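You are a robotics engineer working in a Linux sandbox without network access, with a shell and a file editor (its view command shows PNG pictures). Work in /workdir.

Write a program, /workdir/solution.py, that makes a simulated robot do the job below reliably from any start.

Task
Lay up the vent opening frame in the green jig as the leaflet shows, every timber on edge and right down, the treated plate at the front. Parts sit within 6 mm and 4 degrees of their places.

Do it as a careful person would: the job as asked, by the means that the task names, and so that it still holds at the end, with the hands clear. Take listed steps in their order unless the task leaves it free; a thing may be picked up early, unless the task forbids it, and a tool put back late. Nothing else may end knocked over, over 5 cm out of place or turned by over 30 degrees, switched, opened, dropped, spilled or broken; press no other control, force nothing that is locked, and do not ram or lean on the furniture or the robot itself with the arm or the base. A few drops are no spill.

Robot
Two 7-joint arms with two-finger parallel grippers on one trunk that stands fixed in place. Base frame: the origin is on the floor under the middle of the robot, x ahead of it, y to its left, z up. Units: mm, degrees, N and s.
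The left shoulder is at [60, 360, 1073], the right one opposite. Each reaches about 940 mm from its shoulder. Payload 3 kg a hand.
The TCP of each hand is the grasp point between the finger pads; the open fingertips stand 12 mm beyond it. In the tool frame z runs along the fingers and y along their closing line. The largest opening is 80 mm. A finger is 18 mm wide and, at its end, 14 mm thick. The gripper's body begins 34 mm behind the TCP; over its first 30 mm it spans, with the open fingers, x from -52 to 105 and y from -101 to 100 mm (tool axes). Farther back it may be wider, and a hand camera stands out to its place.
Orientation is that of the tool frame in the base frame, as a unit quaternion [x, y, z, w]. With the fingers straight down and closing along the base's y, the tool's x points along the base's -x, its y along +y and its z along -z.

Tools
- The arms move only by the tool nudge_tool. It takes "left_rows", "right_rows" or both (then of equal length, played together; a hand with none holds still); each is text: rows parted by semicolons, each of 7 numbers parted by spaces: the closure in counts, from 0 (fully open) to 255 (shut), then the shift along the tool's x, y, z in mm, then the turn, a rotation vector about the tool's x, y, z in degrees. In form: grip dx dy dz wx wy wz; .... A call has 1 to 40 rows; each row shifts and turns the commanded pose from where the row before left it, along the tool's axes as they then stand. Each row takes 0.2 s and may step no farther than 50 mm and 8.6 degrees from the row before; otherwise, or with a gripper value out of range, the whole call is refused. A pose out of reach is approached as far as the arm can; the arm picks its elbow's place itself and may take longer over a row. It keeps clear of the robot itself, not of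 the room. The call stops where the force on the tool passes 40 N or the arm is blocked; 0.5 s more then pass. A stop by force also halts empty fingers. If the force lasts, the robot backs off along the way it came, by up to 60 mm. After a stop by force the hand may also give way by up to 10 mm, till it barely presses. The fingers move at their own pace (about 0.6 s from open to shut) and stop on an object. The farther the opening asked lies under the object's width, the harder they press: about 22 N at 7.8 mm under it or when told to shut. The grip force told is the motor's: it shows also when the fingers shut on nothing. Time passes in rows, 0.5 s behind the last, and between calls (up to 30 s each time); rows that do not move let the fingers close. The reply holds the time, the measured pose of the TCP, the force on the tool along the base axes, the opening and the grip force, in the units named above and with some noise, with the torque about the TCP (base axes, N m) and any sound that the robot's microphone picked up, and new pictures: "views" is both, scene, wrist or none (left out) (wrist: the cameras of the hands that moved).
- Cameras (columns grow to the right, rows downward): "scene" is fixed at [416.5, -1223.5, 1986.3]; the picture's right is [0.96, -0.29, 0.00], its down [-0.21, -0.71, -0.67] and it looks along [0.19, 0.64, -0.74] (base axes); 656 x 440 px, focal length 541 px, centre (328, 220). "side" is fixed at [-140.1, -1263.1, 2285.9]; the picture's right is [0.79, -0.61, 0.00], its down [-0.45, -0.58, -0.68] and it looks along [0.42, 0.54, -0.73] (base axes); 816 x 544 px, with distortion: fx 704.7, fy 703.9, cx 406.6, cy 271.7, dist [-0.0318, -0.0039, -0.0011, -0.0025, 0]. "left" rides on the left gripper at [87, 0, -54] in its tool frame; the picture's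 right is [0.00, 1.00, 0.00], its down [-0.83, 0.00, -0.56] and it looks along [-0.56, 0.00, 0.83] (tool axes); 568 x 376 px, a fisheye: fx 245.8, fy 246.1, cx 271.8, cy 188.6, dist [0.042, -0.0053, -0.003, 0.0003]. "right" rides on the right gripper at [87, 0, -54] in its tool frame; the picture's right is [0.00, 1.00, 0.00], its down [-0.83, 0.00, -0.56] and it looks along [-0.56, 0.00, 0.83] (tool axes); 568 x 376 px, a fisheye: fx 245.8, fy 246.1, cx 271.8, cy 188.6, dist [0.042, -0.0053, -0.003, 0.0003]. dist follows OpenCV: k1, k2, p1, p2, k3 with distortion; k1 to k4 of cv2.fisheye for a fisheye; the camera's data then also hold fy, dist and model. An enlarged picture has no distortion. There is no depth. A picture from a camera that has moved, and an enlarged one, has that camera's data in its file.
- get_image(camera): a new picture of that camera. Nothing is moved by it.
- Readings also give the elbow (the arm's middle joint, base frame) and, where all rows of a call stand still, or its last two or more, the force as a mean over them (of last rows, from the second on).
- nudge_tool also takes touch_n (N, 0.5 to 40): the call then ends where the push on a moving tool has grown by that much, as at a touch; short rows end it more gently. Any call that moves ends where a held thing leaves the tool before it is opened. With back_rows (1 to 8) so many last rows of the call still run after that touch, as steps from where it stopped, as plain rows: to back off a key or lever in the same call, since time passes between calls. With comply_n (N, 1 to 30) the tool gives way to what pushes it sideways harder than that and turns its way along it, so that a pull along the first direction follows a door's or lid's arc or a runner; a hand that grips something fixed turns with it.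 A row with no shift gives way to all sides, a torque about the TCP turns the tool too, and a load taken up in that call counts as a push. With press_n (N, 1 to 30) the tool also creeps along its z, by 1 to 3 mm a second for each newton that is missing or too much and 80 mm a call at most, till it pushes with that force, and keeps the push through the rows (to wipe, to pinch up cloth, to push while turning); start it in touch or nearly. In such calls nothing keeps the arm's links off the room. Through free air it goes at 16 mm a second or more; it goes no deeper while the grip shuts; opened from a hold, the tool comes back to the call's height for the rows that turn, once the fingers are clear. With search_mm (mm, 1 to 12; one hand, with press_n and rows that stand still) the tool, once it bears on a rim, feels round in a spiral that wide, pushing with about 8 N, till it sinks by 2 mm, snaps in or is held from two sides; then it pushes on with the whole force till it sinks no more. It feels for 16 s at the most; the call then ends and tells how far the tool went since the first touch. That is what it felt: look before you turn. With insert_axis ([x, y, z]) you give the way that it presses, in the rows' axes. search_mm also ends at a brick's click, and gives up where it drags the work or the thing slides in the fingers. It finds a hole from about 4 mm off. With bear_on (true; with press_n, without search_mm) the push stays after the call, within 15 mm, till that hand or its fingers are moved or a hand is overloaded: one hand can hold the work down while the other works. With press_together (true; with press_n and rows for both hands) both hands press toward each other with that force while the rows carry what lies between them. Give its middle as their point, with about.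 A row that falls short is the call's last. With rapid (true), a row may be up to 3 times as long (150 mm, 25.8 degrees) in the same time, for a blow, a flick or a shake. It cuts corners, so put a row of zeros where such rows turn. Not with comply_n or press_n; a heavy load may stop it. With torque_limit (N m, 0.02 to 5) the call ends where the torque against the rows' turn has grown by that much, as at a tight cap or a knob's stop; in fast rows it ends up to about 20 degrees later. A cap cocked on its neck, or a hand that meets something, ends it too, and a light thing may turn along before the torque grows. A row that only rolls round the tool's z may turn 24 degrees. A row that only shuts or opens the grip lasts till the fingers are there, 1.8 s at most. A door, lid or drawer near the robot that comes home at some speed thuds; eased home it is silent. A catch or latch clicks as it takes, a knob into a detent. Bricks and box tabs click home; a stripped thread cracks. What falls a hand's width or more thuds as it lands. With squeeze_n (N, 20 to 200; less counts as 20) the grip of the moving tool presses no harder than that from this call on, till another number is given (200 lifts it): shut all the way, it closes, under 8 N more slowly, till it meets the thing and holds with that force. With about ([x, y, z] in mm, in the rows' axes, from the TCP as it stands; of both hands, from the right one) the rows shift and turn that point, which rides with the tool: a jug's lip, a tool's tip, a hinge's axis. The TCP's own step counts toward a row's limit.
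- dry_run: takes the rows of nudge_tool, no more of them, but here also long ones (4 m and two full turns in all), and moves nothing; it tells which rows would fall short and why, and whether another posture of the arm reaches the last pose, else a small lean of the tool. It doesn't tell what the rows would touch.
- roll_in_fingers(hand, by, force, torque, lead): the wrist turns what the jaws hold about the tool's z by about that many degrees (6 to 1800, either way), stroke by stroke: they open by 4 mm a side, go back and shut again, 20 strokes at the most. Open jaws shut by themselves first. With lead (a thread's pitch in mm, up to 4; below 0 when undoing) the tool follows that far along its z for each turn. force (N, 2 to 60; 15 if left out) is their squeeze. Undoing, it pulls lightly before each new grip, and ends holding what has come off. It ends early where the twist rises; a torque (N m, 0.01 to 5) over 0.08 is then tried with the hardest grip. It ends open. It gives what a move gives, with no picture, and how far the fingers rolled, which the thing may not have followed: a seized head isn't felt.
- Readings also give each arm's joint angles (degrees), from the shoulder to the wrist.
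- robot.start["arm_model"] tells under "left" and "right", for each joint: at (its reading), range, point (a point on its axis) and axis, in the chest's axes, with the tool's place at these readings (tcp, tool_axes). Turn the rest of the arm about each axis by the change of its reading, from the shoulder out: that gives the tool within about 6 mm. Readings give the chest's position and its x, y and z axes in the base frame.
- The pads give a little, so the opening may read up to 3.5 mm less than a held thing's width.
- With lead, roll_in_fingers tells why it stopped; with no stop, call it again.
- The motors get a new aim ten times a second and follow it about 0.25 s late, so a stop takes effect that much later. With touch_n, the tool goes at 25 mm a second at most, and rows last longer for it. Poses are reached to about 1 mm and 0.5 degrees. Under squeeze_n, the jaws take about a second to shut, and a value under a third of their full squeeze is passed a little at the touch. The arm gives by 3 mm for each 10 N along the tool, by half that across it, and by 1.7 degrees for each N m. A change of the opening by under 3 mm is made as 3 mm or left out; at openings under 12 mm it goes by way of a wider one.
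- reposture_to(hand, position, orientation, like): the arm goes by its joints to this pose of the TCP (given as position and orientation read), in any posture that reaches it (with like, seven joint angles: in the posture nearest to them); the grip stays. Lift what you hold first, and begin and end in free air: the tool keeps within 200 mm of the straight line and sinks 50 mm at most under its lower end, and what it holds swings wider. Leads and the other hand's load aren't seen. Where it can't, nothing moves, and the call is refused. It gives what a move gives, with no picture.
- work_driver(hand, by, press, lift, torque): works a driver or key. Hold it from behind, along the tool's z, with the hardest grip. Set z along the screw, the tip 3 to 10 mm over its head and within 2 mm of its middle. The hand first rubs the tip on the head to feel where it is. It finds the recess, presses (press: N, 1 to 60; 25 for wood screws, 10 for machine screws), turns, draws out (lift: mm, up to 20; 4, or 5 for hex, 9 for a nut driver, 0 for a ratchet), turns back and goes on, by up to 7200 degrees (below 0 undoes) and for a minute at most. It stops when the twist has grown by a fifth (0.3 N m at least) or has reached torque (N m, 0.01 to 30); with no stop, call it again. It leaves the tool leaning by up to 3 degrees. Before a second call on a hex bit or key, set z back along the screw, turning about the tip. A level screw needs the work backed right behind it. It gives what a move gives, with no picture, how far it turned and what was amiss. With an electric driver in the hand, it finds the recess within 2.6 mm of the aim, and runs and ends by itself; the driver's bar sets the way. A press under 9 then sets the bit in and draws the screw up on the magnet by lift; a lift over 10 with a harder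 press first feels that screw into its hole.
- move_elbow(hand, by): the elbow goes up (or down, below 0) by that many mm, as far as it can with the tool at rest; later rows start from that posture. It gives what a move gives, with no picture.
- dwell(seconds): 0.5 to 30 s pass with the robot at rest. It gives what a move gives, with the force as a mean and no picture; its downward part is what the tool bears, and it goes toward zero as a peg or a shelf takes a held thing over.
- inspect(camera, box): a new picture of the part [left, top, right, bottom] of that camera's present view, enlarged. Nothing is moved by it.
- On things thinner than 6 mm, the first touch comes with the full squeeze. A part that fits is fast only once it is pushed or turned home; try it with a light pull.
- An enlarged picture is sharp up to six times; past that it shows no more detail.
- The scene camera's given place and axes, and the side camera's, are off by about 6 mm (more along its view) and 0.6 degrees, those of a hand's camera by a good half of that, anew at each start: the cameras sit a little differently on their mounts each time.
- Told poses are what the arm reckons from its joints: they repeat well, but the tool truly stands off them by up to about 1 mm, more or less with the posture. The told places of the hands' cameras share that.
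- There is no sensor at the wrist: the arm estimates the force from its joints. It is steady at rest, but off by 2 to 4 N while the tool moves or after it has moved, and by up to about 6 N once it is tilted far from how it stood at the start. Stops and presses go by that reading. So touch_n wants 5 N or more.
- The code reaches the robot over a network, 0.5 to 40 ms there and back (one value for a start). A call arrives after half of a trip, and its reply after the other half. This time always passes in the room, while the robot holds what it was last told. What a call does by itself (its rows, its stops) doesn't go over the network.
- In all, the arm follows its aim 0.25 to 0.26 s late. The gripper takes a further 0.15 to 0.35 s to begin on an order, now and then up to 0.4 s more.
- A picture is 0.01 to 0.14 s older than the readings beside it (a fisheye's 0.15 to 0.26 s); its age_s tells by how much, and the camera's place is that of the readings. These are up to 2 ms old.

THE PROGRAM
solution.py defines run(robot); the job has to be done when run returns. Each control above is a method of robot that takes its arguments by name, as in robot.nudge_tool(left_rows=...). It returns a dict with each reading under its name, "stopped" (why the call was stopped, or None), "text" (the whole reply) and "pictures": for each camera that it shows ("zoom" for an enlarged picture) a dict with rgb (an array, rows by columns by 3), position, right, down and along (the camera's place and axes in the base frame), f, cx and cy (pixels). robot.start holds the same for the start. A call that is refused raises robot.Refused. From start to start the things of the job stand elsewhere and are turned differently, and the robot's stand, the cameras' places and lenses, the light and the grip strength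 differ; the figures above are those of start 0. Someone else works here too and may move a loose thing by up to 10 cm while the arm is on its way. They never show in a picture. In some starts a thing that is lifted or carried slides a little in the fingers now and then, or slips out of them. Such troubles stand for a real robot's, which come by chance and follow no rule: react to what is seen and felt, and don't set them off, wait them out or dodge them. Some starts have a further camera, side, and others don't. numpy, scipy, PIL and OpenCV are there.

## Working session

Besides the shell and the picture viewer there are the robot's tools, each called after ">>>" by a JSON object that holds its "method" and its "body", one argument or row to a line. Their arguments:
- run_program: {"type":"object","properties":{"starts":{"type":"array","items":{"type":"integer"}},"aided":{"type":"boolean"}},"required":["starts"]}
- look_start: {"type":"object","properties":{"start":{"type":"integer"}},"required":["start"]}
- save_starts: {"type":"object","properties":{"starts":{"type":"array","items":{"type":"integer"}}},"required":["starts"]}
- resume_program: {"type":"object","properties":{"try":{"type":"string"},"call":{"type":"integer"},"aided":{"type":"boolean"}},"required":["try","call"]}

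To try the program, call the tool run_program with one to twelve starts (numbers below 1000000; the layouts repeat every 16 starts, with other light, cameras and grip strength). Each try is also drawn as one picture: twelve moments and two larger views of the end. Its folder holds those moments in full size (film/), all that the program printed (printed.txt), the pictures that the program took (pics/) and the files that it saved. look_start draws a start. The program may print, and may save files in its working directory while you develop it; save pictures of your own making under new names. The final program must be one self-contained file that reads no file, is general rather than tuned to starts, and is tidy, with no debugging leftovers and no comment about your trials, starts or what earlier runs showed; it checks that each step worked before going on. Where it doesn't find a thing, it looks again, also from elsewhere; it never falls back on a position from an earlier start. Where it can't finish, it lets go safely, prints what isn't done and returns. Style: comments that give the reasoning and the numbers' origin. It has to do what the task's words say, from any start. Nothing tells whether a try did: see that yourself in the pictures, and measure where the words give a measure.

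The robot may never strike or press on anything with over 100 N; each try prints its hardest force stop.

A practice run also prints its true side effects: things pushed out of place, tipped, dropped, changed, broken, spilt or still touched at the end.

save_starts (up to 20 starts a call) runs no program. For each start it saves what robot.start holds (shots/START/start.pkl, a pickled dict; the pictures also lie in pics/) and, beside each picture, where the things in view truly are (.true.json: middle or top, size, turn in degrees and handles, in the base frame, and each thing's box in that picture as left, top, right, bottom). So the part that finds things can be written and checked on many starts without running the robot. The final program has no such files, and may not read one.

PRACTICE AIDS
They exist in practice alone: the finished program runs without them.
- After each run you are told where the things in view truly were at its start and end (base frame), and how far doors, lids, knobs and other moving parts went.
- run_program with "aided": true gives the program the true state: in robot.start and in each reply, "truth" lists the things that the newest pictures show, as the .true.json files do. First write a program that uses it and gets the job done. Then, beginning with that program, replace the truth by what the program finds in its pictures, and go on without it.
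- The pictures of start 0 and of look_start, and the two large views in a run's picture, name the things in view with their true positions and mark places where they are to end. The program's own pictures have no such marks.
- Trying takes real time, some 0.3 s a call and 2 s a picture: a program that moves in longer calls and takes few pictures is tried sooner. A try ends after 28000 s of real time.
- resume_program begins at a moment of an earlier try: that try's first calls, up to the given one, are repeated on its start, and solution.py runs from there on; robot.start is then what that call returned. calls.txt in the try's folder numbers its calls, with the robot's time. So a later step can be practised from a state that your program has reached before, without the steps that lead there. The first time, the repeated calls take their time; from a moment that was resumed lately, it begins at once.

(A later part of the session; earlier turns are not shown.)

```bash
cd /workdir; cat src/c_view.py src/d_timbers.py
```

```text
# ---------------------------------------------------------------- pictures

# Parts of the fisheye picture to have enlarged, which also takes the distortion out.
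WIDE, CLOSE = [100, 0, 444, 300], [130, 20, 414, 304]
TURNS = 12                      # edge directions told apart when searching


class View:
    """An enlarged picture of a hand camera, and where in the jig's frame it was taken."""

    def __init__(self, picture, tcp, opening, frame=Pose(), error=np.zeros(6)):
        axes = np.array([picture["right"], picture["down"], picture["along"]]).T
        axes = Rotation.from_matrix(axes).as_matrix()
        # The camera's place is reckoned from the TCP, so that eye and hand share their errors.
        self.told = Pose(tcp + axes @ MOUNT.R.T @ MOUNT.p, axes)
        self.f, self.centre = picture["f"], np.array([picture["cx"], picture["cy"]])
        # In the logarithm an edge is as strong in the hand's shadow as in the light.
        self.log = np.log(cv2.GaussianBlur(picture["rgb"].astype(np.float32), (0, 0), 0.7) + 12)
        self.free = self.past_gripper(opening, MOUNT.nudged(error))
        self.place(frame, error)
        self.maps = None

    def place(self, frame, error):
        self.camera = frame.inv() @ self.told.nudged(error)

    def past_gripper(self, opening, mount):
        """The pixels that show neither the fingers nor the gripper's body."""
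        free = np.ones(self.log.shape[:2], np.uint8)
        for side in (-1, 1):
            finger = [(x, side * (opening / 2 + y), z) for x in (-11, 12)
                      for y, z in ((-1, 13), (16, 13), (-1, -10), (2, -45), (34, -45))]
            outline = self.project(finger, mount).astype(np.int32)
            cv2.fillConvexPoly(free, cv2.convexHull(outline), 0)
        free[int(self.centre[1] + 0.68 * self.f):] = 0      # the body, 34 degrees off the axis
        return cv2.erode(free, np.ones((7, 7)), borderValue=0)

    def project(self, points, camera=None):
        q = (camera or self.camera).local(points)
        return q[..., :2] / np.maximum(q[..., 2:], 1.0) * self.f + self.centre

    def rays(self, pixels):
        flat = (pixels - self.centre) / self.f
        return np.concatenate([flat, np.ones_like(flat[..., :1])], -1) @ self.camera.R.T

    def index(self, pixels):
        last = np.array(self.free.shape[::-1]) - 1
        column, row = np.moveaxis(np.clip(pixels + 0.5, 0, last).astype(int), -1, 0)
        return row, column

    def shows(self, points, blockers=()):
        return (self.free[self.index(self.project(points))] > 0) & ~hidden(
            points, self.camera.p, blockers)

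    def colours(self, pixels):
        grid = pixels.reshape(len(pixels), -1, 2).astype(np.float32)
        found = cv2.remap(self.log, grid, None, cv2.INTER_LINEAR, borderMode=cv2.BORDER_REPLICATE)
        return found.reshape(*pixels.shape[:-1], 3)

    def slopes(self, points, along, span):
        """The colour's slope across edges through the points, at offsets up to span pixels.

        Returns the edges' pixels and normals, the offsets, and the slopes at these.
        """
        pixels = self.project(points)
        tangent = unit(self.project(points + along) - pixels)
        normal = tangent[:, ::-1] * (1, -1)
        offsets = np.linspace(-span - 1, span + 1, int(4 * span) + 5)
        line = pixels[:, None] + offsets[:, None] * normal[:, None]
        profile = np.mean([self.colours(line + k * tangent[:, None]) for k in range(-4, 5, 2)], 0)
        return pixels, normal, offsets[2:-2], (profile[:, 4:] - profile[:, :-4]) / 2

    def edge_maps(self):
        """For each of TURNS directions, how surely (0 to 1) an edge passes each pixel."""
        if self.maps is None:
            gx, gy = (cv2.Sobel(self.log, -1, *d) / 8 for d in ((1, 0), (0, 1)))
            xx, xy, yy = (cv2.GaussianBlur(g.sum(-1), (0, 0), 1.0)
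                          for g in (gx * gx, gx * gy, gy * gy))
            power = np.hypot(xx - yy, 2 * xy)
            direction = np.arctan2(2 * xy, xx - yy) / 2 + np.pi / 2
            sure = power / (power + 2 * FAINT ** 2 + 0.5 * cv2.GaussianBlur(power, (0, 0), 2.5))
            self.maps = np.array([
                cv2.dilate(sure * np.cos(direction - k * np.pi / TURNS) ** 16, np.ones((3, 3)))
                for k in range(TURNS)], np.float32)
        return self.maps

    def support(self, points, along):
        """How surely edges pass the points in these directions, and which are in view."""
        pixels = self.project(points)
        step = self.project(points + along) - pixels
        k = np.rint(np.arctan2(step[..., 1], step[..., 0]) * TURNS / np.pi).astype(int) % TURNS
        row, column = self.index(pixels)
        return self.edge_maps()[k, row, column], self.free[row, column] > 0


FAINT = 0.05                    # slope of the log colour per pixel that the grain reaches


def peaks(offsets, strength):
    """The place and height of each row's best peak; those near the middle are preferred."""
    rows = np.arange(len(strength))
    weighted = strength * np.exp(-0.7 * (offsets / offsets[-1]) ** 2)
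    inner = strength[:, 1:-1]
    crest = (inner >= strength[:, :-2]) & (inner >= strength[:, 2:])
    k = (weighted[:, 1:-1] * crest).argmax(1) + 1
    before, top, after = (strength[rows, k + i] for i in (-1, 0, 1))
    shift = np.clip((before - after) / (2 * (before - 2 * top + after) - 1e-9), -1, 1)
    return offsets[k] + shift * (offsets[1] - offsets[0]), top * crest[rows, k - 1]


def robust_fit(residuals, start, scale, stiffness):
    """Least squares that discounts residuals beyond scale; stiffness holds weak unknowns."""
    x = np.array(start, float)
    for _ in range(4):
        r = residuals(x)
        J = np.array([(residuals(x + 0.05 * e) - r) / 0.05 for e in np.eye(len(x))]).T
        weighted = J.T / (1 + (r / scale) ** 2)
        hold = np.diag(np.broadcast_to(stiffness, x.shape))
        x -= np.linalg.solve(weighted @ J + hold, weighted @ r + hold @ (x - start))
    return x


# ---------------------------------------------------------------- finding the jig

def spot_jig(view, heights):
    """The jig's frame within some mm, from its blue-green parts; None if it isn't in view."""
    step = 4.0
    best, frame = 0.45, None    # the jig itself matches by 0.7 and more
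    xs, ys = np.arange(-212, 213, step), np.arange(-272, 273, step)
    pattern = np.zeros((len(xs), len(ys)), np.float32)
    for x0, x1, y0, y1 in JIG_PARTS:
        pattern[np.ix_((xs > x0) & (xs < x1), (ys > y0) & (ys < y1))] = 1
    span = np.arange(-500, 501, step)
    grid = np.stack(np.meshgrid(span, span, [RIM], indexing="ij"), -1)[:, :, 0]
    ray = view.rays(np.array(view.free.shape[::-1]) / 2)
    for height, heading in itertools.product(heights, range(-30, 31, 2)):
        middle = view.camera.p + ray * (height - view.camera.p[2]) / ray[2]
        plane = Pose(middle, turn(Z, heading))
        pixels = view.project(plane.apply(grid))
        red, green, blue = np.moveaxis(view.colours(pixels), -1, 0)
        painted = ((green > red + 0.1) & (blue > red - 0.05)).astype(np.float32)
        painted[view.free[view.index(pixels)] == 0] = pattern.mean()
        _, match, _, (j, i) = cv2.minMaxLoc(
            cv2.matchTemplate(painted, pattern, cv2.TM_CCOEFF_NORMED))
        if match > best:
            best, frame = match, plane @ Pose((span[i] - xs[0], span[j] - ys[0], 0))
    return frame


def jig_edges(eye):
    """Points on the outlines of the green parts as seen from eye, with outward normals.

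    A side that faces the eye ends on the floor; one that doesn't, at its bevelled top.
    """
    points, outward = [], []
    for part, axis, side in itertools.product(JIG, (0, 1), (-1, 1)):
        along, out = np.eye(3)[axis], side * np.eye(3)[1 - axis]
        reach = part.half[axis] - 8
        edge = part.pose.p + out * part.half + np.outer(np.arange(-reach, reach, 8), along)
        inside = (abs(edge[0, :2]) <= INSIDE + 1).all()
        facing = (eye - edge[0]) @ out / eye[2]
        if part.half[axis] < 15 or 0 < facing < 0.08 or (facing > 0 and not inside):
            continue
        if facing > 0:
            edge[:, 2] = 0
        else:
            edge[:, 2] = RIM
            edge += JIG_BEVEL * (unit(out - facing * Z) - out - Z)
        clear = ~hidden(edge + out, eye, [b for b in JIG if b is not part])
        points.append(edge[clear])
        outward.append(np.tile(out, (clear.sum(), 1)))
    return np.concatenate(points), np.concatenate(outward)


def calibrate(views, frame, height_known):
    """Fits the jig's frame and the camera's mounting error to the jig's edges in the views.

    Returns both, with the median miss in pixels. The camera's height on the hand and the
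    jig's height can hardly be told apart, so one of them is held.
    """
    def settle(x):
        moved = frame.nudged([*x[:3], 0, 0, x[3]])
        for view in views:
            view.place(moved, x[4:10])
        return moved

    def residuals(x):
        settle(x)
        # Glare makes bright areas bleed over dark ones by the same amount at every edge.
        return np.concatenate([((view.project(points) - pixels) * normal).sum(1) + x[10]
                               for view, points, pixels, normal in found])

    x = np.zeros(11)
    stiffness = [1e-4, 1e-4, 1e6 if height_known else 1e-4, 1e-4] + [0.05] * 3 + [1.0] * 4
    for span in (12, 8, 5, 3, 2):
        settle(x)
        found = []
        for view in views:
            points, out = jig_edges(view.camera.p)
            pixels, normal, offsets, slopes = view.slopes(points, np.cross(out, Z), span)
            # The paint has the least red, so red rises outward.
            sign = np.sign(((view.project(points + out) - pixels) * normal).sum(1))[:, None]
            red = np.exp(view.colours(pixels[:, None] + offsets[:, None] * normal[:, None]))[..., 0]
            shift, height = peaks(offsets, slopes[..., 0] * sign * np.sqrt(red / 100))
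            good = view.shows(points) & (height > FAINT)
            found.append((view, points[good], (pixels + shift[:, None] * normal)[good],
                          (normal * sign)[good]))
        x = robust_fit(residuals, x, span / 4, stiffness)
    return settle(x), x[4:10], np.median(abs(residuals(x)))


# ---------------------------------------------------------------- finding timbers

CLEAR = 0.25                    # least clarity of a timber's edges for it to count as seen


@functools.lru_cache(None)
def outline(kind, most=16):
    """Points along a timber's 12 edges, in its own frame; at most so many on each.

    With them come the edge's direction, the normals of its two faces and its chamfer.
    A cripple is a short length of 2x4 with its grain, and so its chamfers, upright.
    """
    half, grain, rows = Box.timber(kind).half, 2 if kind == "cripple" else 0, []
    for axis, s, t in itertools.product(range(3), (-1, 1), (-1, 1)):
        along, one, other = np.roll(np.eye(3), -axis, 0) * [[1], [s], [t]]
        reach = half[axis] - 7
        for u in np.linspace(-reach, reach, int(np.clip(reach / 7 * most / 16, most / 4, most))):
            rows.append([(one + other) * half + u * along, along, one, other,
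                         np.full(3, CHAMFER * (axis == grain))])
    return np.array(rows).transpose(1, 0, 2)


def evidence(kind, p, R, views, blockers=(), only=slice(None)):
    """For each pose (p, R): the support that the views give each edge point, and its weight.

    The edges round the upper face count most: the others are often shaded or covered.
    """
    points, along, one, other, chamfer = (a[only] for a in outline(kind))
    turned = R.transpose(0, 2, 1)
    points = (points - 0.4 * chamfer * (one + other)) @ turned + p[:, None]
    along, one, other = along @ turned, one @ turned, other @ turned
    total, count = 0.0, 0.0
    for view in views:
        sight = view.camera.p - points
        support, seen = view.support(points, along)
        seen &= ((sight * one).sum(-1) > 0) | ((sight * other).sum(-1) > 0)
        if blockers:
            # An edge that already belongs to a blocker can't be counted again.
            covered = hidden(points.reshape(-1, 3), view.camera.p, blockers, margin=3, skip=0)
            seen &= ~covered.reshape(seen.shape)
        total, count = total + support * seen, count + seen
    upper = np.maximum(one[..., 2], other[..., 2]) > 0.6
    return total / np.maximum(count, 1), np.minimum(count, 2) * np.where(upper, 0.5, 0.15)


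def log_odds(support):
    """An edge that is seen speaks for a pose, and one that is missing strongly against it."""
    return np.log((support + 0.1) / 0.4)


def merit(kind, p, R, views, blockers=()):
    support, weight = evidence(kind, p, R, views, blockers)
    _, along, *_ = outline(kind)
    # The ends alone tell the kinds apart, so they weigh more than their length.
    stretch = np.where(along[:, 0] > 0, LENGTH[kind] / (along[:, 0] > 0).sum() * 4, 20.0)
    return (log_odds(support) * weight * stretch).sum(-1)


def refine(timber, views, blockers=(), spans=(6, 4, 2.5), free=(0, 1, 2, 3, 4, 5), most=16):
    """Moves the timber till its edges lie on those in the views.

    Only the free ones of its six motions are fitted. Also returns the clarity (0 to 1) of
    the faintest of the four edges round its upper face; three of them must be in view.
    """
    points, along, one, other, chamfer = outline(timber.kind, most)
    pose, basis = timber.pose, np.eye(6)[list(free)]
    for span in spans:
        found, hits, looks = [], np.zeros(len(points)), np.zeros(len(points))
        upper = np.maximum(one @ pose.R[2], other @ pose.R[2]) > 0.6
        for view in views:
            sight = unit(pose.local(view.camera.p) - points)
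            first, second = (sight * one).sum(1, keepdims=True), (sight * other).sum(1, keepdims=True)
            # A chamfer has two edges. Both are looked for together, if both can be seen.
            a, b = points - chamfer * other, points - chamfer * one
            bevel = first + second > 0
            a, b = np.where(bevel | (first > 0), a, b), np.where(bevel | (second > 0), b, a)
            seen = (np.maximum(first, second)[:, 0] > 0.03) & view.shows(pose.apply(a), blockers)
            if not seen.any():
                continue
            way = along[seen] @ pose.R.T
            pixels, normal, offsets, slopes = view.slopes(pose.apply(a[seen]), way, span)
            twin = view.slopes(pose.apply(b[seen]), way, span)[3]
            strength = sum(np.sqrt(np.linalg.norm(s, axis=-1)) for s in (slopes, twin)) / 2
            shift, height = peaks(offsets, strength)
            sure = height ** 4 / (height ** 4 + FAINT ** 2)
            hits[seen] += sure
            looks[seen] += 1
            found.append((view, a[seen], pixels + shift[:, None] * normal,
                          normal * (sure * np.where(upper[seen], 1.0, 0.5))[:, None]))
        if not found:
            return timber, 0.0

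        def residuals(x):
            moved = pose.nudged(x @ basis)
            return np.concatenate([((view.project(moved.apply(a)) - pixels) * normal).sum(1)
                                   for view, a, pixels, normal in found])

        pose = pose.nudged(robust_fit(residuals, np.zeros(len(basis)), span / 4, 0.1) @ basis)
    axis = abs(pose.R[2]).argmax()
    face = (one + other)[:, axis] * pose.R[2, axis] > 0
    edges = [face & ((one + other) @ way > 0) for i in range(3) if i != axis
             for way in (np.eye(3)[i], -np.eye(3)[i])]
    clarities = [hits[edge].sum() / looks[edge].sum() for edge in edges if looks[edge].sum() > 1]
    return timber.at(pose), min(clarities) if len(clarities) > 2 else 0.0


def straight_edges(views, region):
    """The straight edges within the region that several views agree on, best first.

    An edge in one view spans a plane; two such planes meet in a line, which the other
    views must bear out. Each comes as its two end points.
    """
    fans = []
    for view in views:
        gray = np.clip((view.log[..., 1:].mean(-1) - 2.5) * 80, 0, 255).astype(np.uint8)
        ends = cv2.createLineSegmentDetector(cv2.LSD_REFINE_STD, 0.8, 0.6, 1.0).detect(gray)[0]
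        ends = np.zeros((0, 2, 2)) if ends is None else ends.reshape(-1, 2, 2)
        long = np.linalg.norm(ends[:, 0] - ends[:, 1], axis=1) > 22
        fans.append(unit(view.rays(ends[long & (view.free[view.index(ends.mean(1))] > 0)])))
    lines = []
    for (one, rays), (other, others) in itertools.permutations(zip(views, fans), 2):
        normals = unit(np.cross(others[:, 0], others[:, 1]))
        depth = (normals @ (other.camera.p - one.camera.p)) / (rays @ normals.T + 1e-9)
        ends = one.camera.p + depth.transpose(0, 2, 1)[..., None] * rays[:, None]
        sight = unit(ends.mean(2) - other.camera.p)
        within = (sight[..., None, :] * others).sum(-1).min(-1) > (others[:, 0] * others[:, 1]).sum(-1)
        across = abs(unit(np.cross(rays[:, 0], rays[:, 1])) @ normals.T) < np.cos(np.radians(6))
        inside = (abs(region.pose.local(ends)) < region.half).all((-1, -2))
        level = abs(unit(ends[:, :, 1] - ends[:, :, 0])[..., 2]) < 0.7
        lines.append(ends[within & across & inside & level])
    lines = np.concatenate(lines)
    way = lines[:, 1:] - lines[:, :1]
    points = lines[:, :1] + np.linspace(0, 1, 10)[:, None] * way
    agreed = sum((support - 0.4) * seen for support, seen in
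                 (view.support(points, unit(way)) for view in views)).mean(1)
    worth = agreed * np.sqrt(np.linalg.norm(way[:, 0], axis=1))
    kept = []
    while len(kept) < 150 and len(worth) and worth.max() > 1.5:
        start, end = lines[worth.argmax()]
        kept.append((start, end))
        beside = np.linalg.norm(np.cross(lines - start, unit(end - start)), axis=-1).max(1)
        apart = np.linalg.norm(lines.mean(1) - (start + end) / 2, axis=1)
        worth[(beside < 6) & (apart < np.linalg.norm(end - start) / 2 + 10)] = 0
    return kept


def guesses(kind, start, end, views):
    """The best poses of a timber that has this line as one of its edges."""
    half, way, middle = Box.timber(kind).half, unit(end - start), (start + end) / 2
    side = unit(np.cross(Z, way))
    rolls = np.array([turn(way, a) for a in range(0, 360, 5)]) @ np.array([way, side, np.cross(way, side)]).T
    for axis in (0, 2) if kind == "cripple" else (0,):
        if np.linalg.norm(end - start) > 2 * half[axis] + 25:
            continue
        R = np.tile(np.roll(rolls, axis, 2), (2, 1, 1))
        corner = np.repeat(np.roll([[0, 1, 1], [0, -1, 1]], axis, 1), len(rolls), 0) * (half - 1)
        p = middle - (R @ corner[..., None])[..., 0]
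        points, along, *_ = outline(kind)
        near = (along[:, axis] > 0) & (abs(points[:, axis]) < 60)
        support, weight = evidence(kind, p, R, views, only=near)
        score = ((support - 0.3) * weight).sum(1)
        score[p[:, 2] - abs(R[:, 2]) @ half < BENCH - 10] = -np.inf
        score[::18] *= 1.2      # most timbers end up on a face
        for _ in range(3):
            k = score.argmax()
            if score[k] > 0:
                slid = p[k] + np.outer(np.arange(-half[axis], half[axis], 3.0), way)
                merits = merit(kind, slid, np.tile(R[k], (len(slid), 1, 1)), views)
                yield merits.max(), Pose(slid[merits.argmax()], R[k])
            score[np.linalg.norm(p - p[k], axis=1) < 15] = -np.inf


def by_outline(kinds, views, region, rest, up):
    """Guesses at timbers that lie level at the height rest, with their axis number up upright.

    The edges of all views are laid over each other in the plane of the upper face, and
    its rectangle is tried at every place and heading.
    """
    step, depth = 2.0, Box.timber("cripple").half[up]
    size = int(2 * np.linalg.norm(region.half[:2]) / step)
    span = (np.arange(size) - size / 2) * step
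    grid = np.stack(np.meshgrid(span, span, [rest + 2 * depth]), -1)[:, :, 0]
    inside = (abs(grid[..., :2]) < region.half[:2]).all(-1)
    origin = np.append(region.pose.p[:2], 0)
    odds = np.zeros((TURNS, size, size), np.float32)
    for k in range(TURNS):
        seen = [view.support(grid[inside] + origin, turn(Z, 180 * k / TURNS) @ X) for view in views]
        count = sum(free for _, free in seen)
        support = sum(support * free for support, free in seen) / np.maximum(count, 1)
        odds[k][inside] = log_odds(support) * np.minimum(count, 2)
    axes = np.roll(np.eye(3), 2 - up, 0)
    hits = []
    for heading in range(180):
        warp = cv2.getRotationMatrix2D((size / 2, size / 2), heading, 1)
        ways = [cv2.warpAffine(odds[round(a * TURNS / 180) % TURNS], warp, (size, size))
                for a in (heading, heading + 90)]
        for kind in set(kinds):
            half = np.rint((axes @ Box.timber(kind).half - 1)[:2] / step).astype(int)
            score = 0.0
            for i, way in enumerate(ways):
                window = np.where(np.arange(2) == i, 2 * half[i] - 3, 1)
                # As in merit, a short side counts for at least 80 mm.
                side = cv2.blur(way, tuple(window.tolist())) * max(half[i], 20)
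                score = score + np.roll(side, half[1 - i], i) + np.roll(side, -half[1 - i], i)
            for _ in range(3):
                _, best, _, (u, v) = cv2.minMaxLoc(score)
                cv2.circle(score, (u, v), 12, 0, -1)
                R = turn(Z, heading)
                hits.append((best, kind, Pose(origin + R @ (span[u], span[v], rest + depth), R @ axes)))
    return distinct(hits, 8)


def distinct(hits, most):
    """Of (score, kind, pose): for each kind, the best that aren't nearly the same place."""
    kept = {}
    for score, kind, pose in sorted(hits, key=lambda hit: -hit[0]):
        guess, others = Box.timber(kind, pose), kept.setdefault(kind, [])
        if score > 0 and len(others) < most and gaps([guess], FIXED).min() > -9 and not any(
                same_place(guess, other, 12) for other in others):
            others.append(guess)
    return [guess for others in kept.values() for guess in others]


def by_edges(kinds, views, region, known):
    """Guesses at timbers that lie anyhow, from their straight edges."""
    return distinct([(score, kind, pose) for a, b in straight_edges(views, region)
                     if gaps([Box(Pose((a + b) / 2), (0, 0, 0))], JIG + known).min() > 2
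                     for kind in set(kinds) for score, pose in guesses(kind, a, b, views)
                     if gaps([Box.timber(kind, pose)], FIXED + known).min() > -9], 30)


def same_place(one, other, tolerance):
    apart = np.linalg.norm(one.corners()[:, None] - other.corners(), axis=-1)
    return apart.min(1).max() < tolerance


def levelled(timber, solids):
    """The timber turned square onto its lowest face, at rest on what is under it."""
    R = timber.pose.R
    axis = abs(R[2]).argmax()
    up = R[:, axis] * np.sign(R[2, axis])
    square = turn(unit(np.cross(up, Z)), np.degrees(np.arccos(min(up[2], 1.0)))) @ R
    # The upper face is what was seen best, so its middle stays where it is.
    top = timber.pose.p + up * timber.half[axis]
    levels = [b.heights()[1] + 2 * timber.half[axis] for b in solids]
    top[2] = min(levels, key=lambda z: abs(z - top[2]))
    return timber.at(Pose(top - Z * timber.half[axis], square)), axis


def fits(guess, views, known):
    """The guess fitted freely and, if it is nearly level, also fitted as lying level."""
    free = refine(guess, views, JIG + known)[0] if not guess.level() else guess
    yield free
    level, axis = levelled(free, FIXED + known)
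    if abs(free.pose.R[2]).max() > np.cos(np.radians(20)) and same_place(free, level, 30):
        yield refine(level, views, JIG + known, free=[(axis + 1) % 3, (axis + 2) % 3, axis + 3])[0]


def choose(candidates, kinds, views, known):
    """The best supported set of candidates that can all be there at once, and at rest."""
    # Treated wood has a greenness of 0.12 and more, plain wood of 0.04 at the most.
    treated = {timber: greenness(timber, views) > 0.08 for timber in candidates}

    def worth(timber, others):
        gap = gaps([timber], FIXED + others)[0]
        level = timber.level()
        if gap.min() < -5 or treated[timber] != (timber.kind == "sole plate"):
            return 0.0
        borne = (gap < 5).sum() >= (1 if level else 2)
        return merit(timber.kind, timber.pose.p[None], timber.pose.R[None], views,
                     JIG + others)[0] * (1.0 if level else 0.9) * (1.0 if borne else 0.6)

    def greedy(power):
        found, total, rest = [], 0.0, candidates
        while True:
            taken = [t.kind for t in found]
            rest = [t for t in rest if taken.count(t.kind) < kinds.count(t.kind)]
            worths = np.array([worth(t, known + found) for t in rest])
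            # A clear outline earns 0.7 for each mm of its length, one made of other edges 0.2.
            sizes = np.array([2 * LENGTH[t.kind] + 180 for t in rest])
            ranks = worths / sizes ** power * (worths > 0.25 * sizes)
            if not ranks.any():
                return total, found
            found.append(rest.pop(ranks.argmax()))
            found[-1].score = worths[ranks.argmax()]
            total += worths[ranks.argmax()]

    # Longest first may join two timbers into one; clearest first may take a part for the whole.
    return max(greedy(0), greedy(1), key=lambda result: result[0])[1]


def search(kinds, views, region, known, fallen, hunches=()):
    """Finds timbers of these kinds in the region: standing on the bench or, if fallen, anyhow."""
    hunches = [*hunches, *by_outline(kinds, views, region, BENCH, 2)]
    if fallen:
        hunches += by_edges(kinds, views, region, known)
    return choose([t for guess in hunches for t in fits(guess, views, known)], kinds, views, known)


def greenness(timber, views):
    """How much green stands out on the timber's upper face, whatever the light's warmth."""
    axis = abs(timber.pose.R[2]).argmax()
    points = np.outer(np.linspace(-0.8, 0.8, 15) * timber.half[0], X)
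    points[:, axis] = timber.half[axis] * np.sign(timber.pose.R[2, axis])
    points = timber.pose.apply(points)
    colours = np.concatenate([v.colours(v.project(points))[v.shows(points)] for v in views])
    return np.median(colours @ (-0.5, 1, -0.5)) if len(colours) else 0.0


def in_fingers(held, view):
    """Where a held timber sits now, from a view in the tool's frame, and how well that fits.

    The pads fix its side faces, so it can only have slid down or swung between them. Both
    show in the width and taper of its top face, which is some 50 mm from the camera.
    """
    points, along, one, other, chamfer = outline(held.kind, 64)
    top = (np.maximum(one[:, 2], other[:, 2]) > 0) & (abs(points[:, 0]) < 150)
    upward = one[:, 2:] > 0
    outer = (points - chamfer * np.where(upward, one, other))[top]
    inner = (points - chamfer * np.where(upward, other, one))[top]
    down = -held.pose.R[:, 2]

    def best(slides, swings, skews):
        # A little sideways play takes up what is left of the camera's mounting error.
        shifts = (np.outer(slides, down)[:, None] + np.outer(np.arange(-0.9, 1, 0.3), Y)).reshape(-1, 1, 3)
        found = []
        for swing, skew in itertools.product(swings, skews):
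            swung = Pose(R=turn(Y, swing) @ turn(down, skew)) @ held.pose
            way = along[top] @ swung.R.T
            outline_seen, seen = view.support(swung.apply(outer) + shifts, way)
            chamfer_seen, _ = view.support(swung.apply(inner) + shifts, way)
            scores = ((2 * outline_seen + chamfer_seen) * seen).sum(1) / (3 * seen.sum(1) + 30)
            k = scores.argmax()
            found.append((scores[k] * (1 - abs(swing) / 60), shifts[k, 0] @ down, swing))
        return max(found)

    _, slide, swing = best(np.arange(-8, 24, 0.5), np.arange(-15, 15.1, 0.5), [0])
    score, slide, swing = best(slide + np.arange(-4, 4.1, 0.25), swing + np.arange(-2, 2.1, 0.2),
                               np.arange(-0.6, 0.7, 0.2))
    return held.at((Pose(R=turn(Y, swing)) @ held.pose).shifted(slide * down)), score
```

```bash
cd /workdir; cat src/e_arm.py src/f_plan.py
```

```text
# ---------------------------------------------------------------- the arms

class Mishap(Exception):
    """Things aren't as they were thought to be around this place: look there again."""

    def __init__(self, why, place):
        super().__init__(why)
        self.place = np.array(place, float)


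class Stuck(Exception):
    """There is no way to go on."""


def hand_boxes(tool, opening):
    """The hand at this pose: two fingertips, their thicker shanks, the body and the wrist."""
    parts = [(-9.5, 9.5, side * opening / 2, side * (opening / 2 + 15), -10, TIP) for side in (-1, 1)]
    parts += [(-11, 11, side * opening / 2, side * (opening / 2 + 26), -34, -10) for side in (-1, 1)]
    parts += [(-52, 105, -101, 101, -64, -34), (-60, 120, -105, 105, -150, -64),
              (-110, 110, -110, 110, -270, -150)]
    return [box.at(tool @ box.pose) for box in (Box.spanning(*part) for part in parts)]


class Arm:
    """One arm. Its poses are in the jig's frame, as this arm's own camera has found it."""

    def __init__(self, robot, name):
        self.robot, self.name = robot, name
        self.side = 1 if name == "left" else -1
        self.frame, self.error = Pose(), np.zeros(6)
        self.read(robot.start)
        self.aim = self.told    # the commanded pose, which the rows move on from
        self.opening = 80.0
        self.held = None        # the timber in the fingers, in the tool's frame

    def read(self, reply):
        axes = Rotation.from_quat(reply[self.name + "_orientation"]).as_matrix()
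        self.told = Pose(reply[self.name + "_position"], axes)
        self.width = reply[self.name + "_gripper_width"]
        self.force = np.array(reply[self.name + "_wrist_force"])

    @property
    def pose(self):
        return self.frame.inv() @ self.told

    @property
    def shoulder(self):
        return self.frame.local(SHOULDER[self.name])

    def twist(self, R):
        """The hand's turn about the vertical, counted the way in which the wrist has room."""
        M = R @ DOWN
        angle = np.degrees(np.arctan2(M[1, 0] - M[0, 1], M[0, 0] + M[1, 1]))
        return (135 - self.side * angle) % 360 - 135

    def reaches(self, pose):
        way = pose.p - WRIST_BACK * pose.R[:, 2] - self.shoulder
        x, y, z = way @ pose.R
        last = -self.side * np.degrees(np.arctan2(way[1], way[0])) - self.twist(pose.R)
        return (WRIST_NEAR < np.hypot(z, np.hypot(x, y) - WRIST_SIDE) < WRIST_REACH
                and LAST_JOINT[0] < last < LAST_JOINT[1])

    def between(self, one, other, part):
        """The pose part of the way from one to the other, never through the wrist's dead end."""
        swing = self.side * (self.twist(one.R) - self.twist(other.R))
        rest = turn_of(one.R.T @ turn(Z, -swing) @ other.R)
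        return Pose(one.p + part * (other.p - one.p), turn(Z, part * swing) @ one.R @ turn(rest, part))

    def rows(self, poses, step, spin):
        """Rows through the poses, of step mm and spin degrees at most, easing in and out."""
        path = [self.aim] + [self.frame @ pose for pose in poses]
        marks = np.cumsum([0] + [
            max(np.linalg.norm(b.p - a.p) / step, 1e-3,
                2 * np.linalg.norm(turn_of(a.R.T @ self.between(a, b, 0.5).R)) / spin)
            for a, b in zip(path, path[1:])])
        count = int(np.ceil(marks[-1])) + 2 * (marks[-1] > 0.3)
        speeds = np.minimum(np.minimum(np.arange(count), np.arange(count)[::-1]) + 1, 3)
        rows, last = [], path[0]
        for mark in np.cumsum(speeds) / speeds.sum() * marks[-1]:
            k = min(np.searchsorted(marks, mark), len(poses))
            pose = self.between(path[k - 1], path[k], (mark - marks[k - 1]) / (marks[k] - marks[k - 1]))
            change, last = last.inv() @ pose, pose
            rows.append([*change.p, *turn_of(change.R)])
        return rows

    def words(self, rows):
        closure = round(255 * (1 - self.opening / 80))
        text = "; ".join(f"{closure} " + " ".join(f"{v:.4f}" for v in row) for row in rows)
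        return {self.name + "_rows": text}

    def play(self, rows, **options):
        """Runs the rows and tells whether they were stopped."""
        for i in range(0, len(rows), 40):
            reply = self.robot.nudge_tool(**self.words(rows[i:i + 40]), **options)
            self.read(reply)
            for row in rows[i:i + 40]:
                self.aim = self.aim.nudged(row)
            off = self.aim.inv() @ self.told
            twisted = np.linalg.norm(turn_of(off.R))
            # After a stop, or short of its reach, the robot aims at about where the tool is.
            if reply["stopped"] or np.linalg.norm(off.p) > 8 or twisted > 4:
                self.aim = Pose(self.told.p, self.told.R if twisted > 1 else self.aim.R)
            if self.held and (self.width < 2 * self.held_half - 6 or "left the tool" in (reply["stopped"] or "")):
                place, self.held = (self.pose @ self.held.pose).p, None
                raise Mishap("a timber slipped from the fingers", place)
            if reply["stopped"]:
                return True
        return False

    def move(self, *poses, step=40.0, spin=7.5):
        """Goes through free air."""
        if self.play(self.rows(poses, step, spin)):
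            raise Mishap("the arm met something", self.pose.p)
        # A pose is met within 0.5 mm, so what stays over several moves is a slip of the aim.
        off = self.aim.inv() @ self.told
        self.aim = self.aim.nudged([*(0.5 * off.p), *(0.25 * turn_of(off.R))])

    def feel(self, *poses, force, step=5.0, spin=2.0):
        """Goes slowly and tells whether a push of this force has stopped it."""
        return self.play(self.rows(poses, step, spin), touch_n=force)

    def grip(self, opening):
        """Sets the fingers, and waits out their 0.75 s of delay and 0.6 s of travel."""
        if opening != self.opening:
            self.opening = opening
            self.play([np.zeros(6)] * 6)

    def travel(self, pose, height):
        """Takes the empty hand to the pose, with the TCP at least at this height on the way."""
        here = self.pose
        if np.linalg.norm((here.p - pose.p)[:2]) > 15 or abs(turn_of(here.R.T @ pose.R)).max() > 5:
            if here.p[2] < height:
                self.move(Pose([*here.p[:2], height], here.R))
            if pose.p[2] < height:
                self.move(Pose([*pose.p[:2], height], pose.R))
        self.move(pose)

    def picture(self, box=WIDE, frame=None):
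        # Pictures are up to 0.26 s old, so the arm must have stood for that long.
        self.play([np.zeros(6)] * 2)
        reply = self.robot.inspect(camera=self.name, box=box)
        return View(reply["pictures"]["zoom"], self.told.p, self.width,
                    frame or self.frame, self.error)

    def look(self, eye, points, height):
        """A view of the points from the eye, or from as near to it as the arm reaches."""
        options, here = [], self.twist(self.pose.R)
        inward = unit((self.shoulder - eye) * (1, 1, 0))
        for pull, twist, lean in itertools.product(range(0, 400, 20), range(-30, 181, 30), (0, 15, 30)):
            R = turn(Z, -self.side * twist) @ DOWN @ turn(Y, lean)
            pose = Pose(eye + pull * inward - R @ MOUNT.p, R)
            if self.reaches(pose):
                u, v, w = (pose @ MOUNT).local(points).T
                # The wide picture, less its lower part, where the fingers are.
                shown = (abs(u) < 0.97 * w) & (v > -1.25 * w) & (v < 0.35 * w)
                options.append((pull - 300 * shown.mean() + 0.2 * (abs(twist - here) + lean), pose))
        if not options:
            raise Stuck(f"the {self.name} hand can't look at {np.round(eye)}")
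        self.travel(min(options, key=lambda option: option[0])[1], height)
        return self.picture()

    def take(self, timber):
        """Shuts the fingers on the timber. They centre it and square it up."""
        seat = self.pose.inv() @ timber.pose
        across = abs(seat.R[1]).argmax()
        self.grip(0.0)
        if abs(self.width - 2 * timber.half[across]) > 5:
            raise Mishap("the fingers didn't find the timber's sides", timber.pose.p)
        normal = seat.R[:, across] * np.sign(seat.R[1, across])
        square = turn(unit(np.cross(normal, Y)), np.degrees(np.arccos(min(normal[1], 1.0))))
        self.held = timber.at(Pose(square @ seat.p * (1, 0, 1), square @ seat.R))
        self.held_half = timber.half[across]

    def check_hold(self):
        """Looks how the held timber sits in the fingers; tells by how many degrees it swung."""
        if abs(self.held.pose.R[1, 1]) < 0.9 or abs(self.held.pose.R[2, 2]) < 0.8:
            return 0.0          # held askew to be stood up: the top face isn't in view
        now, score = in_fingers(self.held, self.picture(CLOSE, self.told))
        if score < 0.27:        # a true fit scores 0.33 and more
            return 0.0
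        swing, self.held = turn_of(now.pose.R @ self.held.pose.R.T), now
        return swing[1]

    def holding(self, pose):
        """The tool's pose that puts the held timber at this pose."""
        return pose @ self.held.pose.inv()

    def carried(self):
        return self.held.at(self.pose @ self.held.pose)

    def let_go(self, opening):
        timber, self.held = self.carried(), None
        self.grip(opening)
        return timber


# ---------------------------------------------------------------- planning

DIP = 12.0                      # how deep an end is set in before it is pushed home
HEADROOM = 24.0                 # under a carried timber, which may slide in the fingers


class Slot:
    """A timber's place in the jig, and the way into it.

    The end that points toward goes in first, at the height entry, where the timber first
    meets something; it is then aside by so many mm from the wall that it comes to lie beside.
    """

    def __init__(self, kind, x, y, toward, beside, entry, aside):
        self.kind, self.toward, self.beside, self.entry, self.aside = kind, toward, beside, entry, aside
        self.box = Box.timber(kind, Pose((x, y, HIGH / 2), np.array([toward, np.cross(Z, toward), Z]).T))
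        # Leading by two dips keeps the other end a dip clear. A cripple's far end is free.
        self.tilt = 0.0 if kind == "cripple" else np.degrees(2 * DIP / LENGTH[kind])

    def posed(self, flip, roll, height, along=0.0, across=0.0, tilt=0.0):
        """The timber on its way in. It rolls toward the robot where the arm is too short."""
        foot = self.box.pose.p * (1, 1, 0)
        pose = self.box.pose @ Pose(R=turn(Z, flip))
        pose = pose.turned(Y, -roll, foot - X * THICK / 2)
        pose = pose.turned(np.cross(Z, self.toward), tilt, foot + self.toward * self.box.half[0] + Z * DIP)
        return pose.shifted(Z * height + along * self.toward + across * self.beside)

    def holds(self, timber):
        """Whether the timber sits here: within 6 mm and 4 degrees, less what the eye may err."""
        seat = self.box.pose.inv() @ timber.pose
        return (timber.kind == self.kind and np.linalg.norm(seat.p) < 4.5
                and abs(np.diag(seat.R)).min() > np.cos(np.radians(3))
                and timber.heights()[1] < HIGH + 4)


# In the leaflet's order. The places follow from the jig, with 1 mm of play at every joint.
SLOTS = [Slot("sole plate", -162, 0, Y, -X, RIM, 0), Slot("top plate", 162, 0, -Y, X, RIM, 3),
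         Slot("king stud", 0, -222, -X, -Y, HIGH, 3), Slot("king stud", 0, 222, -X, Y, HIGH, 3),
         Slot("header", 123, 0, -Y, X, HIGH, 4), Slot("header", 84, 0, -Y, X, HIGH, 4),
         Slot("jack stud", -39, 183, -X, Y, HIGH, 4), Slot("jack stud", -39, -183, -X, -Y, HIGH, 4),
         Slot("cripple", -107, 144, -X, Y, HIGH, 4), Slot("cripple", -107, 0, -X, 0 * Y, HIGH, 0),
         Slot("cripple", -107, -144, -X, -Y, HIGH, 4), Slot("sill", -52, 0, -Y, -X, HIGH, 4)]

Grasp = collections.namedtuple("Grasp", "cost tool opening")   # the tool in the timber's frame
Plan = collections.namedtuple("Plan", "cost arm timber grasp goal slot flip roll")


def upright(timber):
    """The same timber, its axes relabelled so that z doesn't point down."""
    return timber.at(timber.pose @ Pose(R=turn(X, 180))) if timber.pose.R[2, 2] < 0 else timber


def grasps(arm, timber, others):
    """The grasps by which the arm can lift the timber, cheapest first.

    A deep grip from straight above the middle is best. Leaning the hand and gripping off the
    middle gain reach; a cripple that has fallen over takes a steep lean to be stood up.
    """
    small = timber.kind == "cripple"
    # The pads hold about 0.12 N m against swinging; the wood weighs 0.0154 N a mm.
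    offsets = [u for u in (0, -20, 20, -40, 40)
               if abs(u) * LENGTH[timber.kind] * 0.0154 < 130 and abs(u) < timber.half[0] - 12]
    steep = bool(small and timber.tilt() > 45)
    leans = (0, 5, -5, 10, -10, 15, -15, 20, -20, 25, -25, 30, -30) + (40, -40, 50, -50) * steep
    found = []
    for spin, lean, depth, offset in itertools.product(
            (0, 90, 180, 270) if steep else (0, 180), leans, (18, 10, 3) + (30,) * steep, offsets):
        tool = Pose((offset, 0, HIGH / 2 - depth), turn(Z, spin) @ DOWN @ turn(Y, lean))
        pose = timber.pose @ tool
        if pose.R[2, 2] > -0.55 or not (arm.reaches(pose) and arm.reaches(pose.shifted(130 * Z))):
            continue
        width = 2 * timber.half[1 - spin // 90 % 2]
        for play in (14, 9, 6):
            hand = hand_boxes(pose, min(width + play, 80))
            if gaps(hand[4:], [timber]).min() > 3 and gaps(hand, FIXED + [LEAFLET] + others).min() > 1:
                cost = 0.4 * abs(lean) + 0.5 * abs(18 - depth) + 0.6 * abs(offset) + 0.5 * (14 - play)
                found.append(Grasp(cost + 10 * (depth < 10), tool, min(width + play, 80)))
                break
    return sorted(found, key=lambda grasp: grasp.cost)


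def release_height(tool, others, opening):
    """How far above this pose the hand must stay, as its fingers don't fit between timbers."""
    return next((h for h in range(60) if gaps(hand_boxes(tool.shifted(h * Z), opening),
                                              FIXED + others).min() > 2), np.inf)


def into_slot(arm, timber, options, slot, others):
    """The cheapest plan that takes the timber straight to its slot; None if there is none."""
    best = None
    rolls = (0, 3, 6, 9, 12) if slot.toward[1] else (0,)
    for grasp, flip, roll in itertools.product(options, (0, 180), rolls):
        goal = slot.posed(flip, roll, HIGH + HEADROOM + 5, -4, -slot.aside, slot.tilt)
        down = slot.posed(flip, roll, 0) @ grasp.tool
        swing = abs(arm.twist((timber.pose @ grasp.tool).R) - arm.twist(down.R))
        cost = grasp.cost + 1.5 * roll + 0.1 * swing
        if (best and cost >= best.cost or abs(grasp.tool.R[1, 1]) < 0.9
                or not (arm.reaches(goal @ grasp.tool) and arm.reaches(down))):
            continue
        drop = release_height(down, others, THICK + 10)
        if drop < 30 and (best is None or cost + drop < best.cost):
            best = Plan(cost + drop, arm, timber, grasp, goal, slot, flip, roll)
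    return best


def onto_bench(arm, timber, options, others, area, helper):
    """The cheapest plan that stands the timber on a free spot of the area, near the helper arm."""
    (x0, y0), (x1, y1) = area
    spots = [timber.at(Pose((x, y, BENCH + HIGH / 2), turn(Z, heading)))
             for x in np.arange(x0, x1, 20) for y in np.arange(y0, y1, 15)
             for heading in (0, -15, 15, -30, 30, 90) if abs(y) > BOARD[1] + 30]
    room = np.concatenate([gaps(spots[i:i + 500], [BASE, LEAFLET] + others).min(1)
                           for i in range(0, len(spots), 500)])

    def price(spot, gap):
        # Within 740 mm of its shoulder, an arm takes a timber from straight above.
        beyond = np.linalg.norm((spot.pose.p - helper.shoulder)[:2]) - 740
        return 0.05 * np.linalg.norm(spot.pose.p - timber.pose.p) + max(beyond, 0) + max(35 - gap, 0) * 2

    best = None
    for base, spot in sorted(((price(s, gap), s) for s, gap in zip(spots, room) if gap > 14),
                             key=lambda pair: pair[0]):
        if not options or best and base + options[0].cost >= best.cost:
            break
        for grasp, flip in itertools.product(options[:12], (0, 180)):
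            goal = spot.pose @ Pose(R=turn(Z, flip))
            down = goal @ grasp.tool
            cost = base + grasp.cost + 0.1 * abs(arm.twist((timber.pose @ grasp.tool).R) - arm.twist(down.R))
            if (not (best and cost >= best.cost) and arm.reaches(down) and arm.reaches(down.shifted(130 * Z))
                    and gaps(hand_boxes(down, grasp.opening), FIXED + [LEAFLET] + others).min() > 4):
                best = Plan(cost, arm, timber, grasp, goal, None, flip, 0)
    return best


def route(arm, goal, others):
    """The held timber's poses from where it is to above the goal, as low as is safe.

    It turns before it travels if it can: across the rows it has the most to rest on.
    """
    timber, tool = arm.carried(), arm.held.pose.inv()
    solids = FIXED + [LEAFLET] + others

    def raised(pose, level):
        return pose.shifted(Z * max(level - timber.at(pose).heights()[0], 0))

    def clear(one, other):
        tools = [arm.between(one @ tool, other @ tool, part) for part in np.linspace(0, 1, 25)]
        return (all(map(arm.reaches, tools))
                and gaps([timber.at(t @ arm.held.pose) for t in tools], solids).min() > HEADROOM - 1
                and gaps([b for t in tools[::2] for b in hand_boxes(t, THICK)], solids).min() > 8)

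    for level in np.arange(max(timber.heights()[0] + HEADROOM, BENCH + 2 * HEADROOM), 260, 6):
        start, end = raised(timber.pose, level), raised(goal, level)
        for part in (0, 0.5, 1):
            middle = raised(Pose([*(start.p + part * (end.p - start.p))[:2], 0], end.R), level)
            if clear(start, middle) and clear(middle, end):
                return start, middle, end
    return None
```

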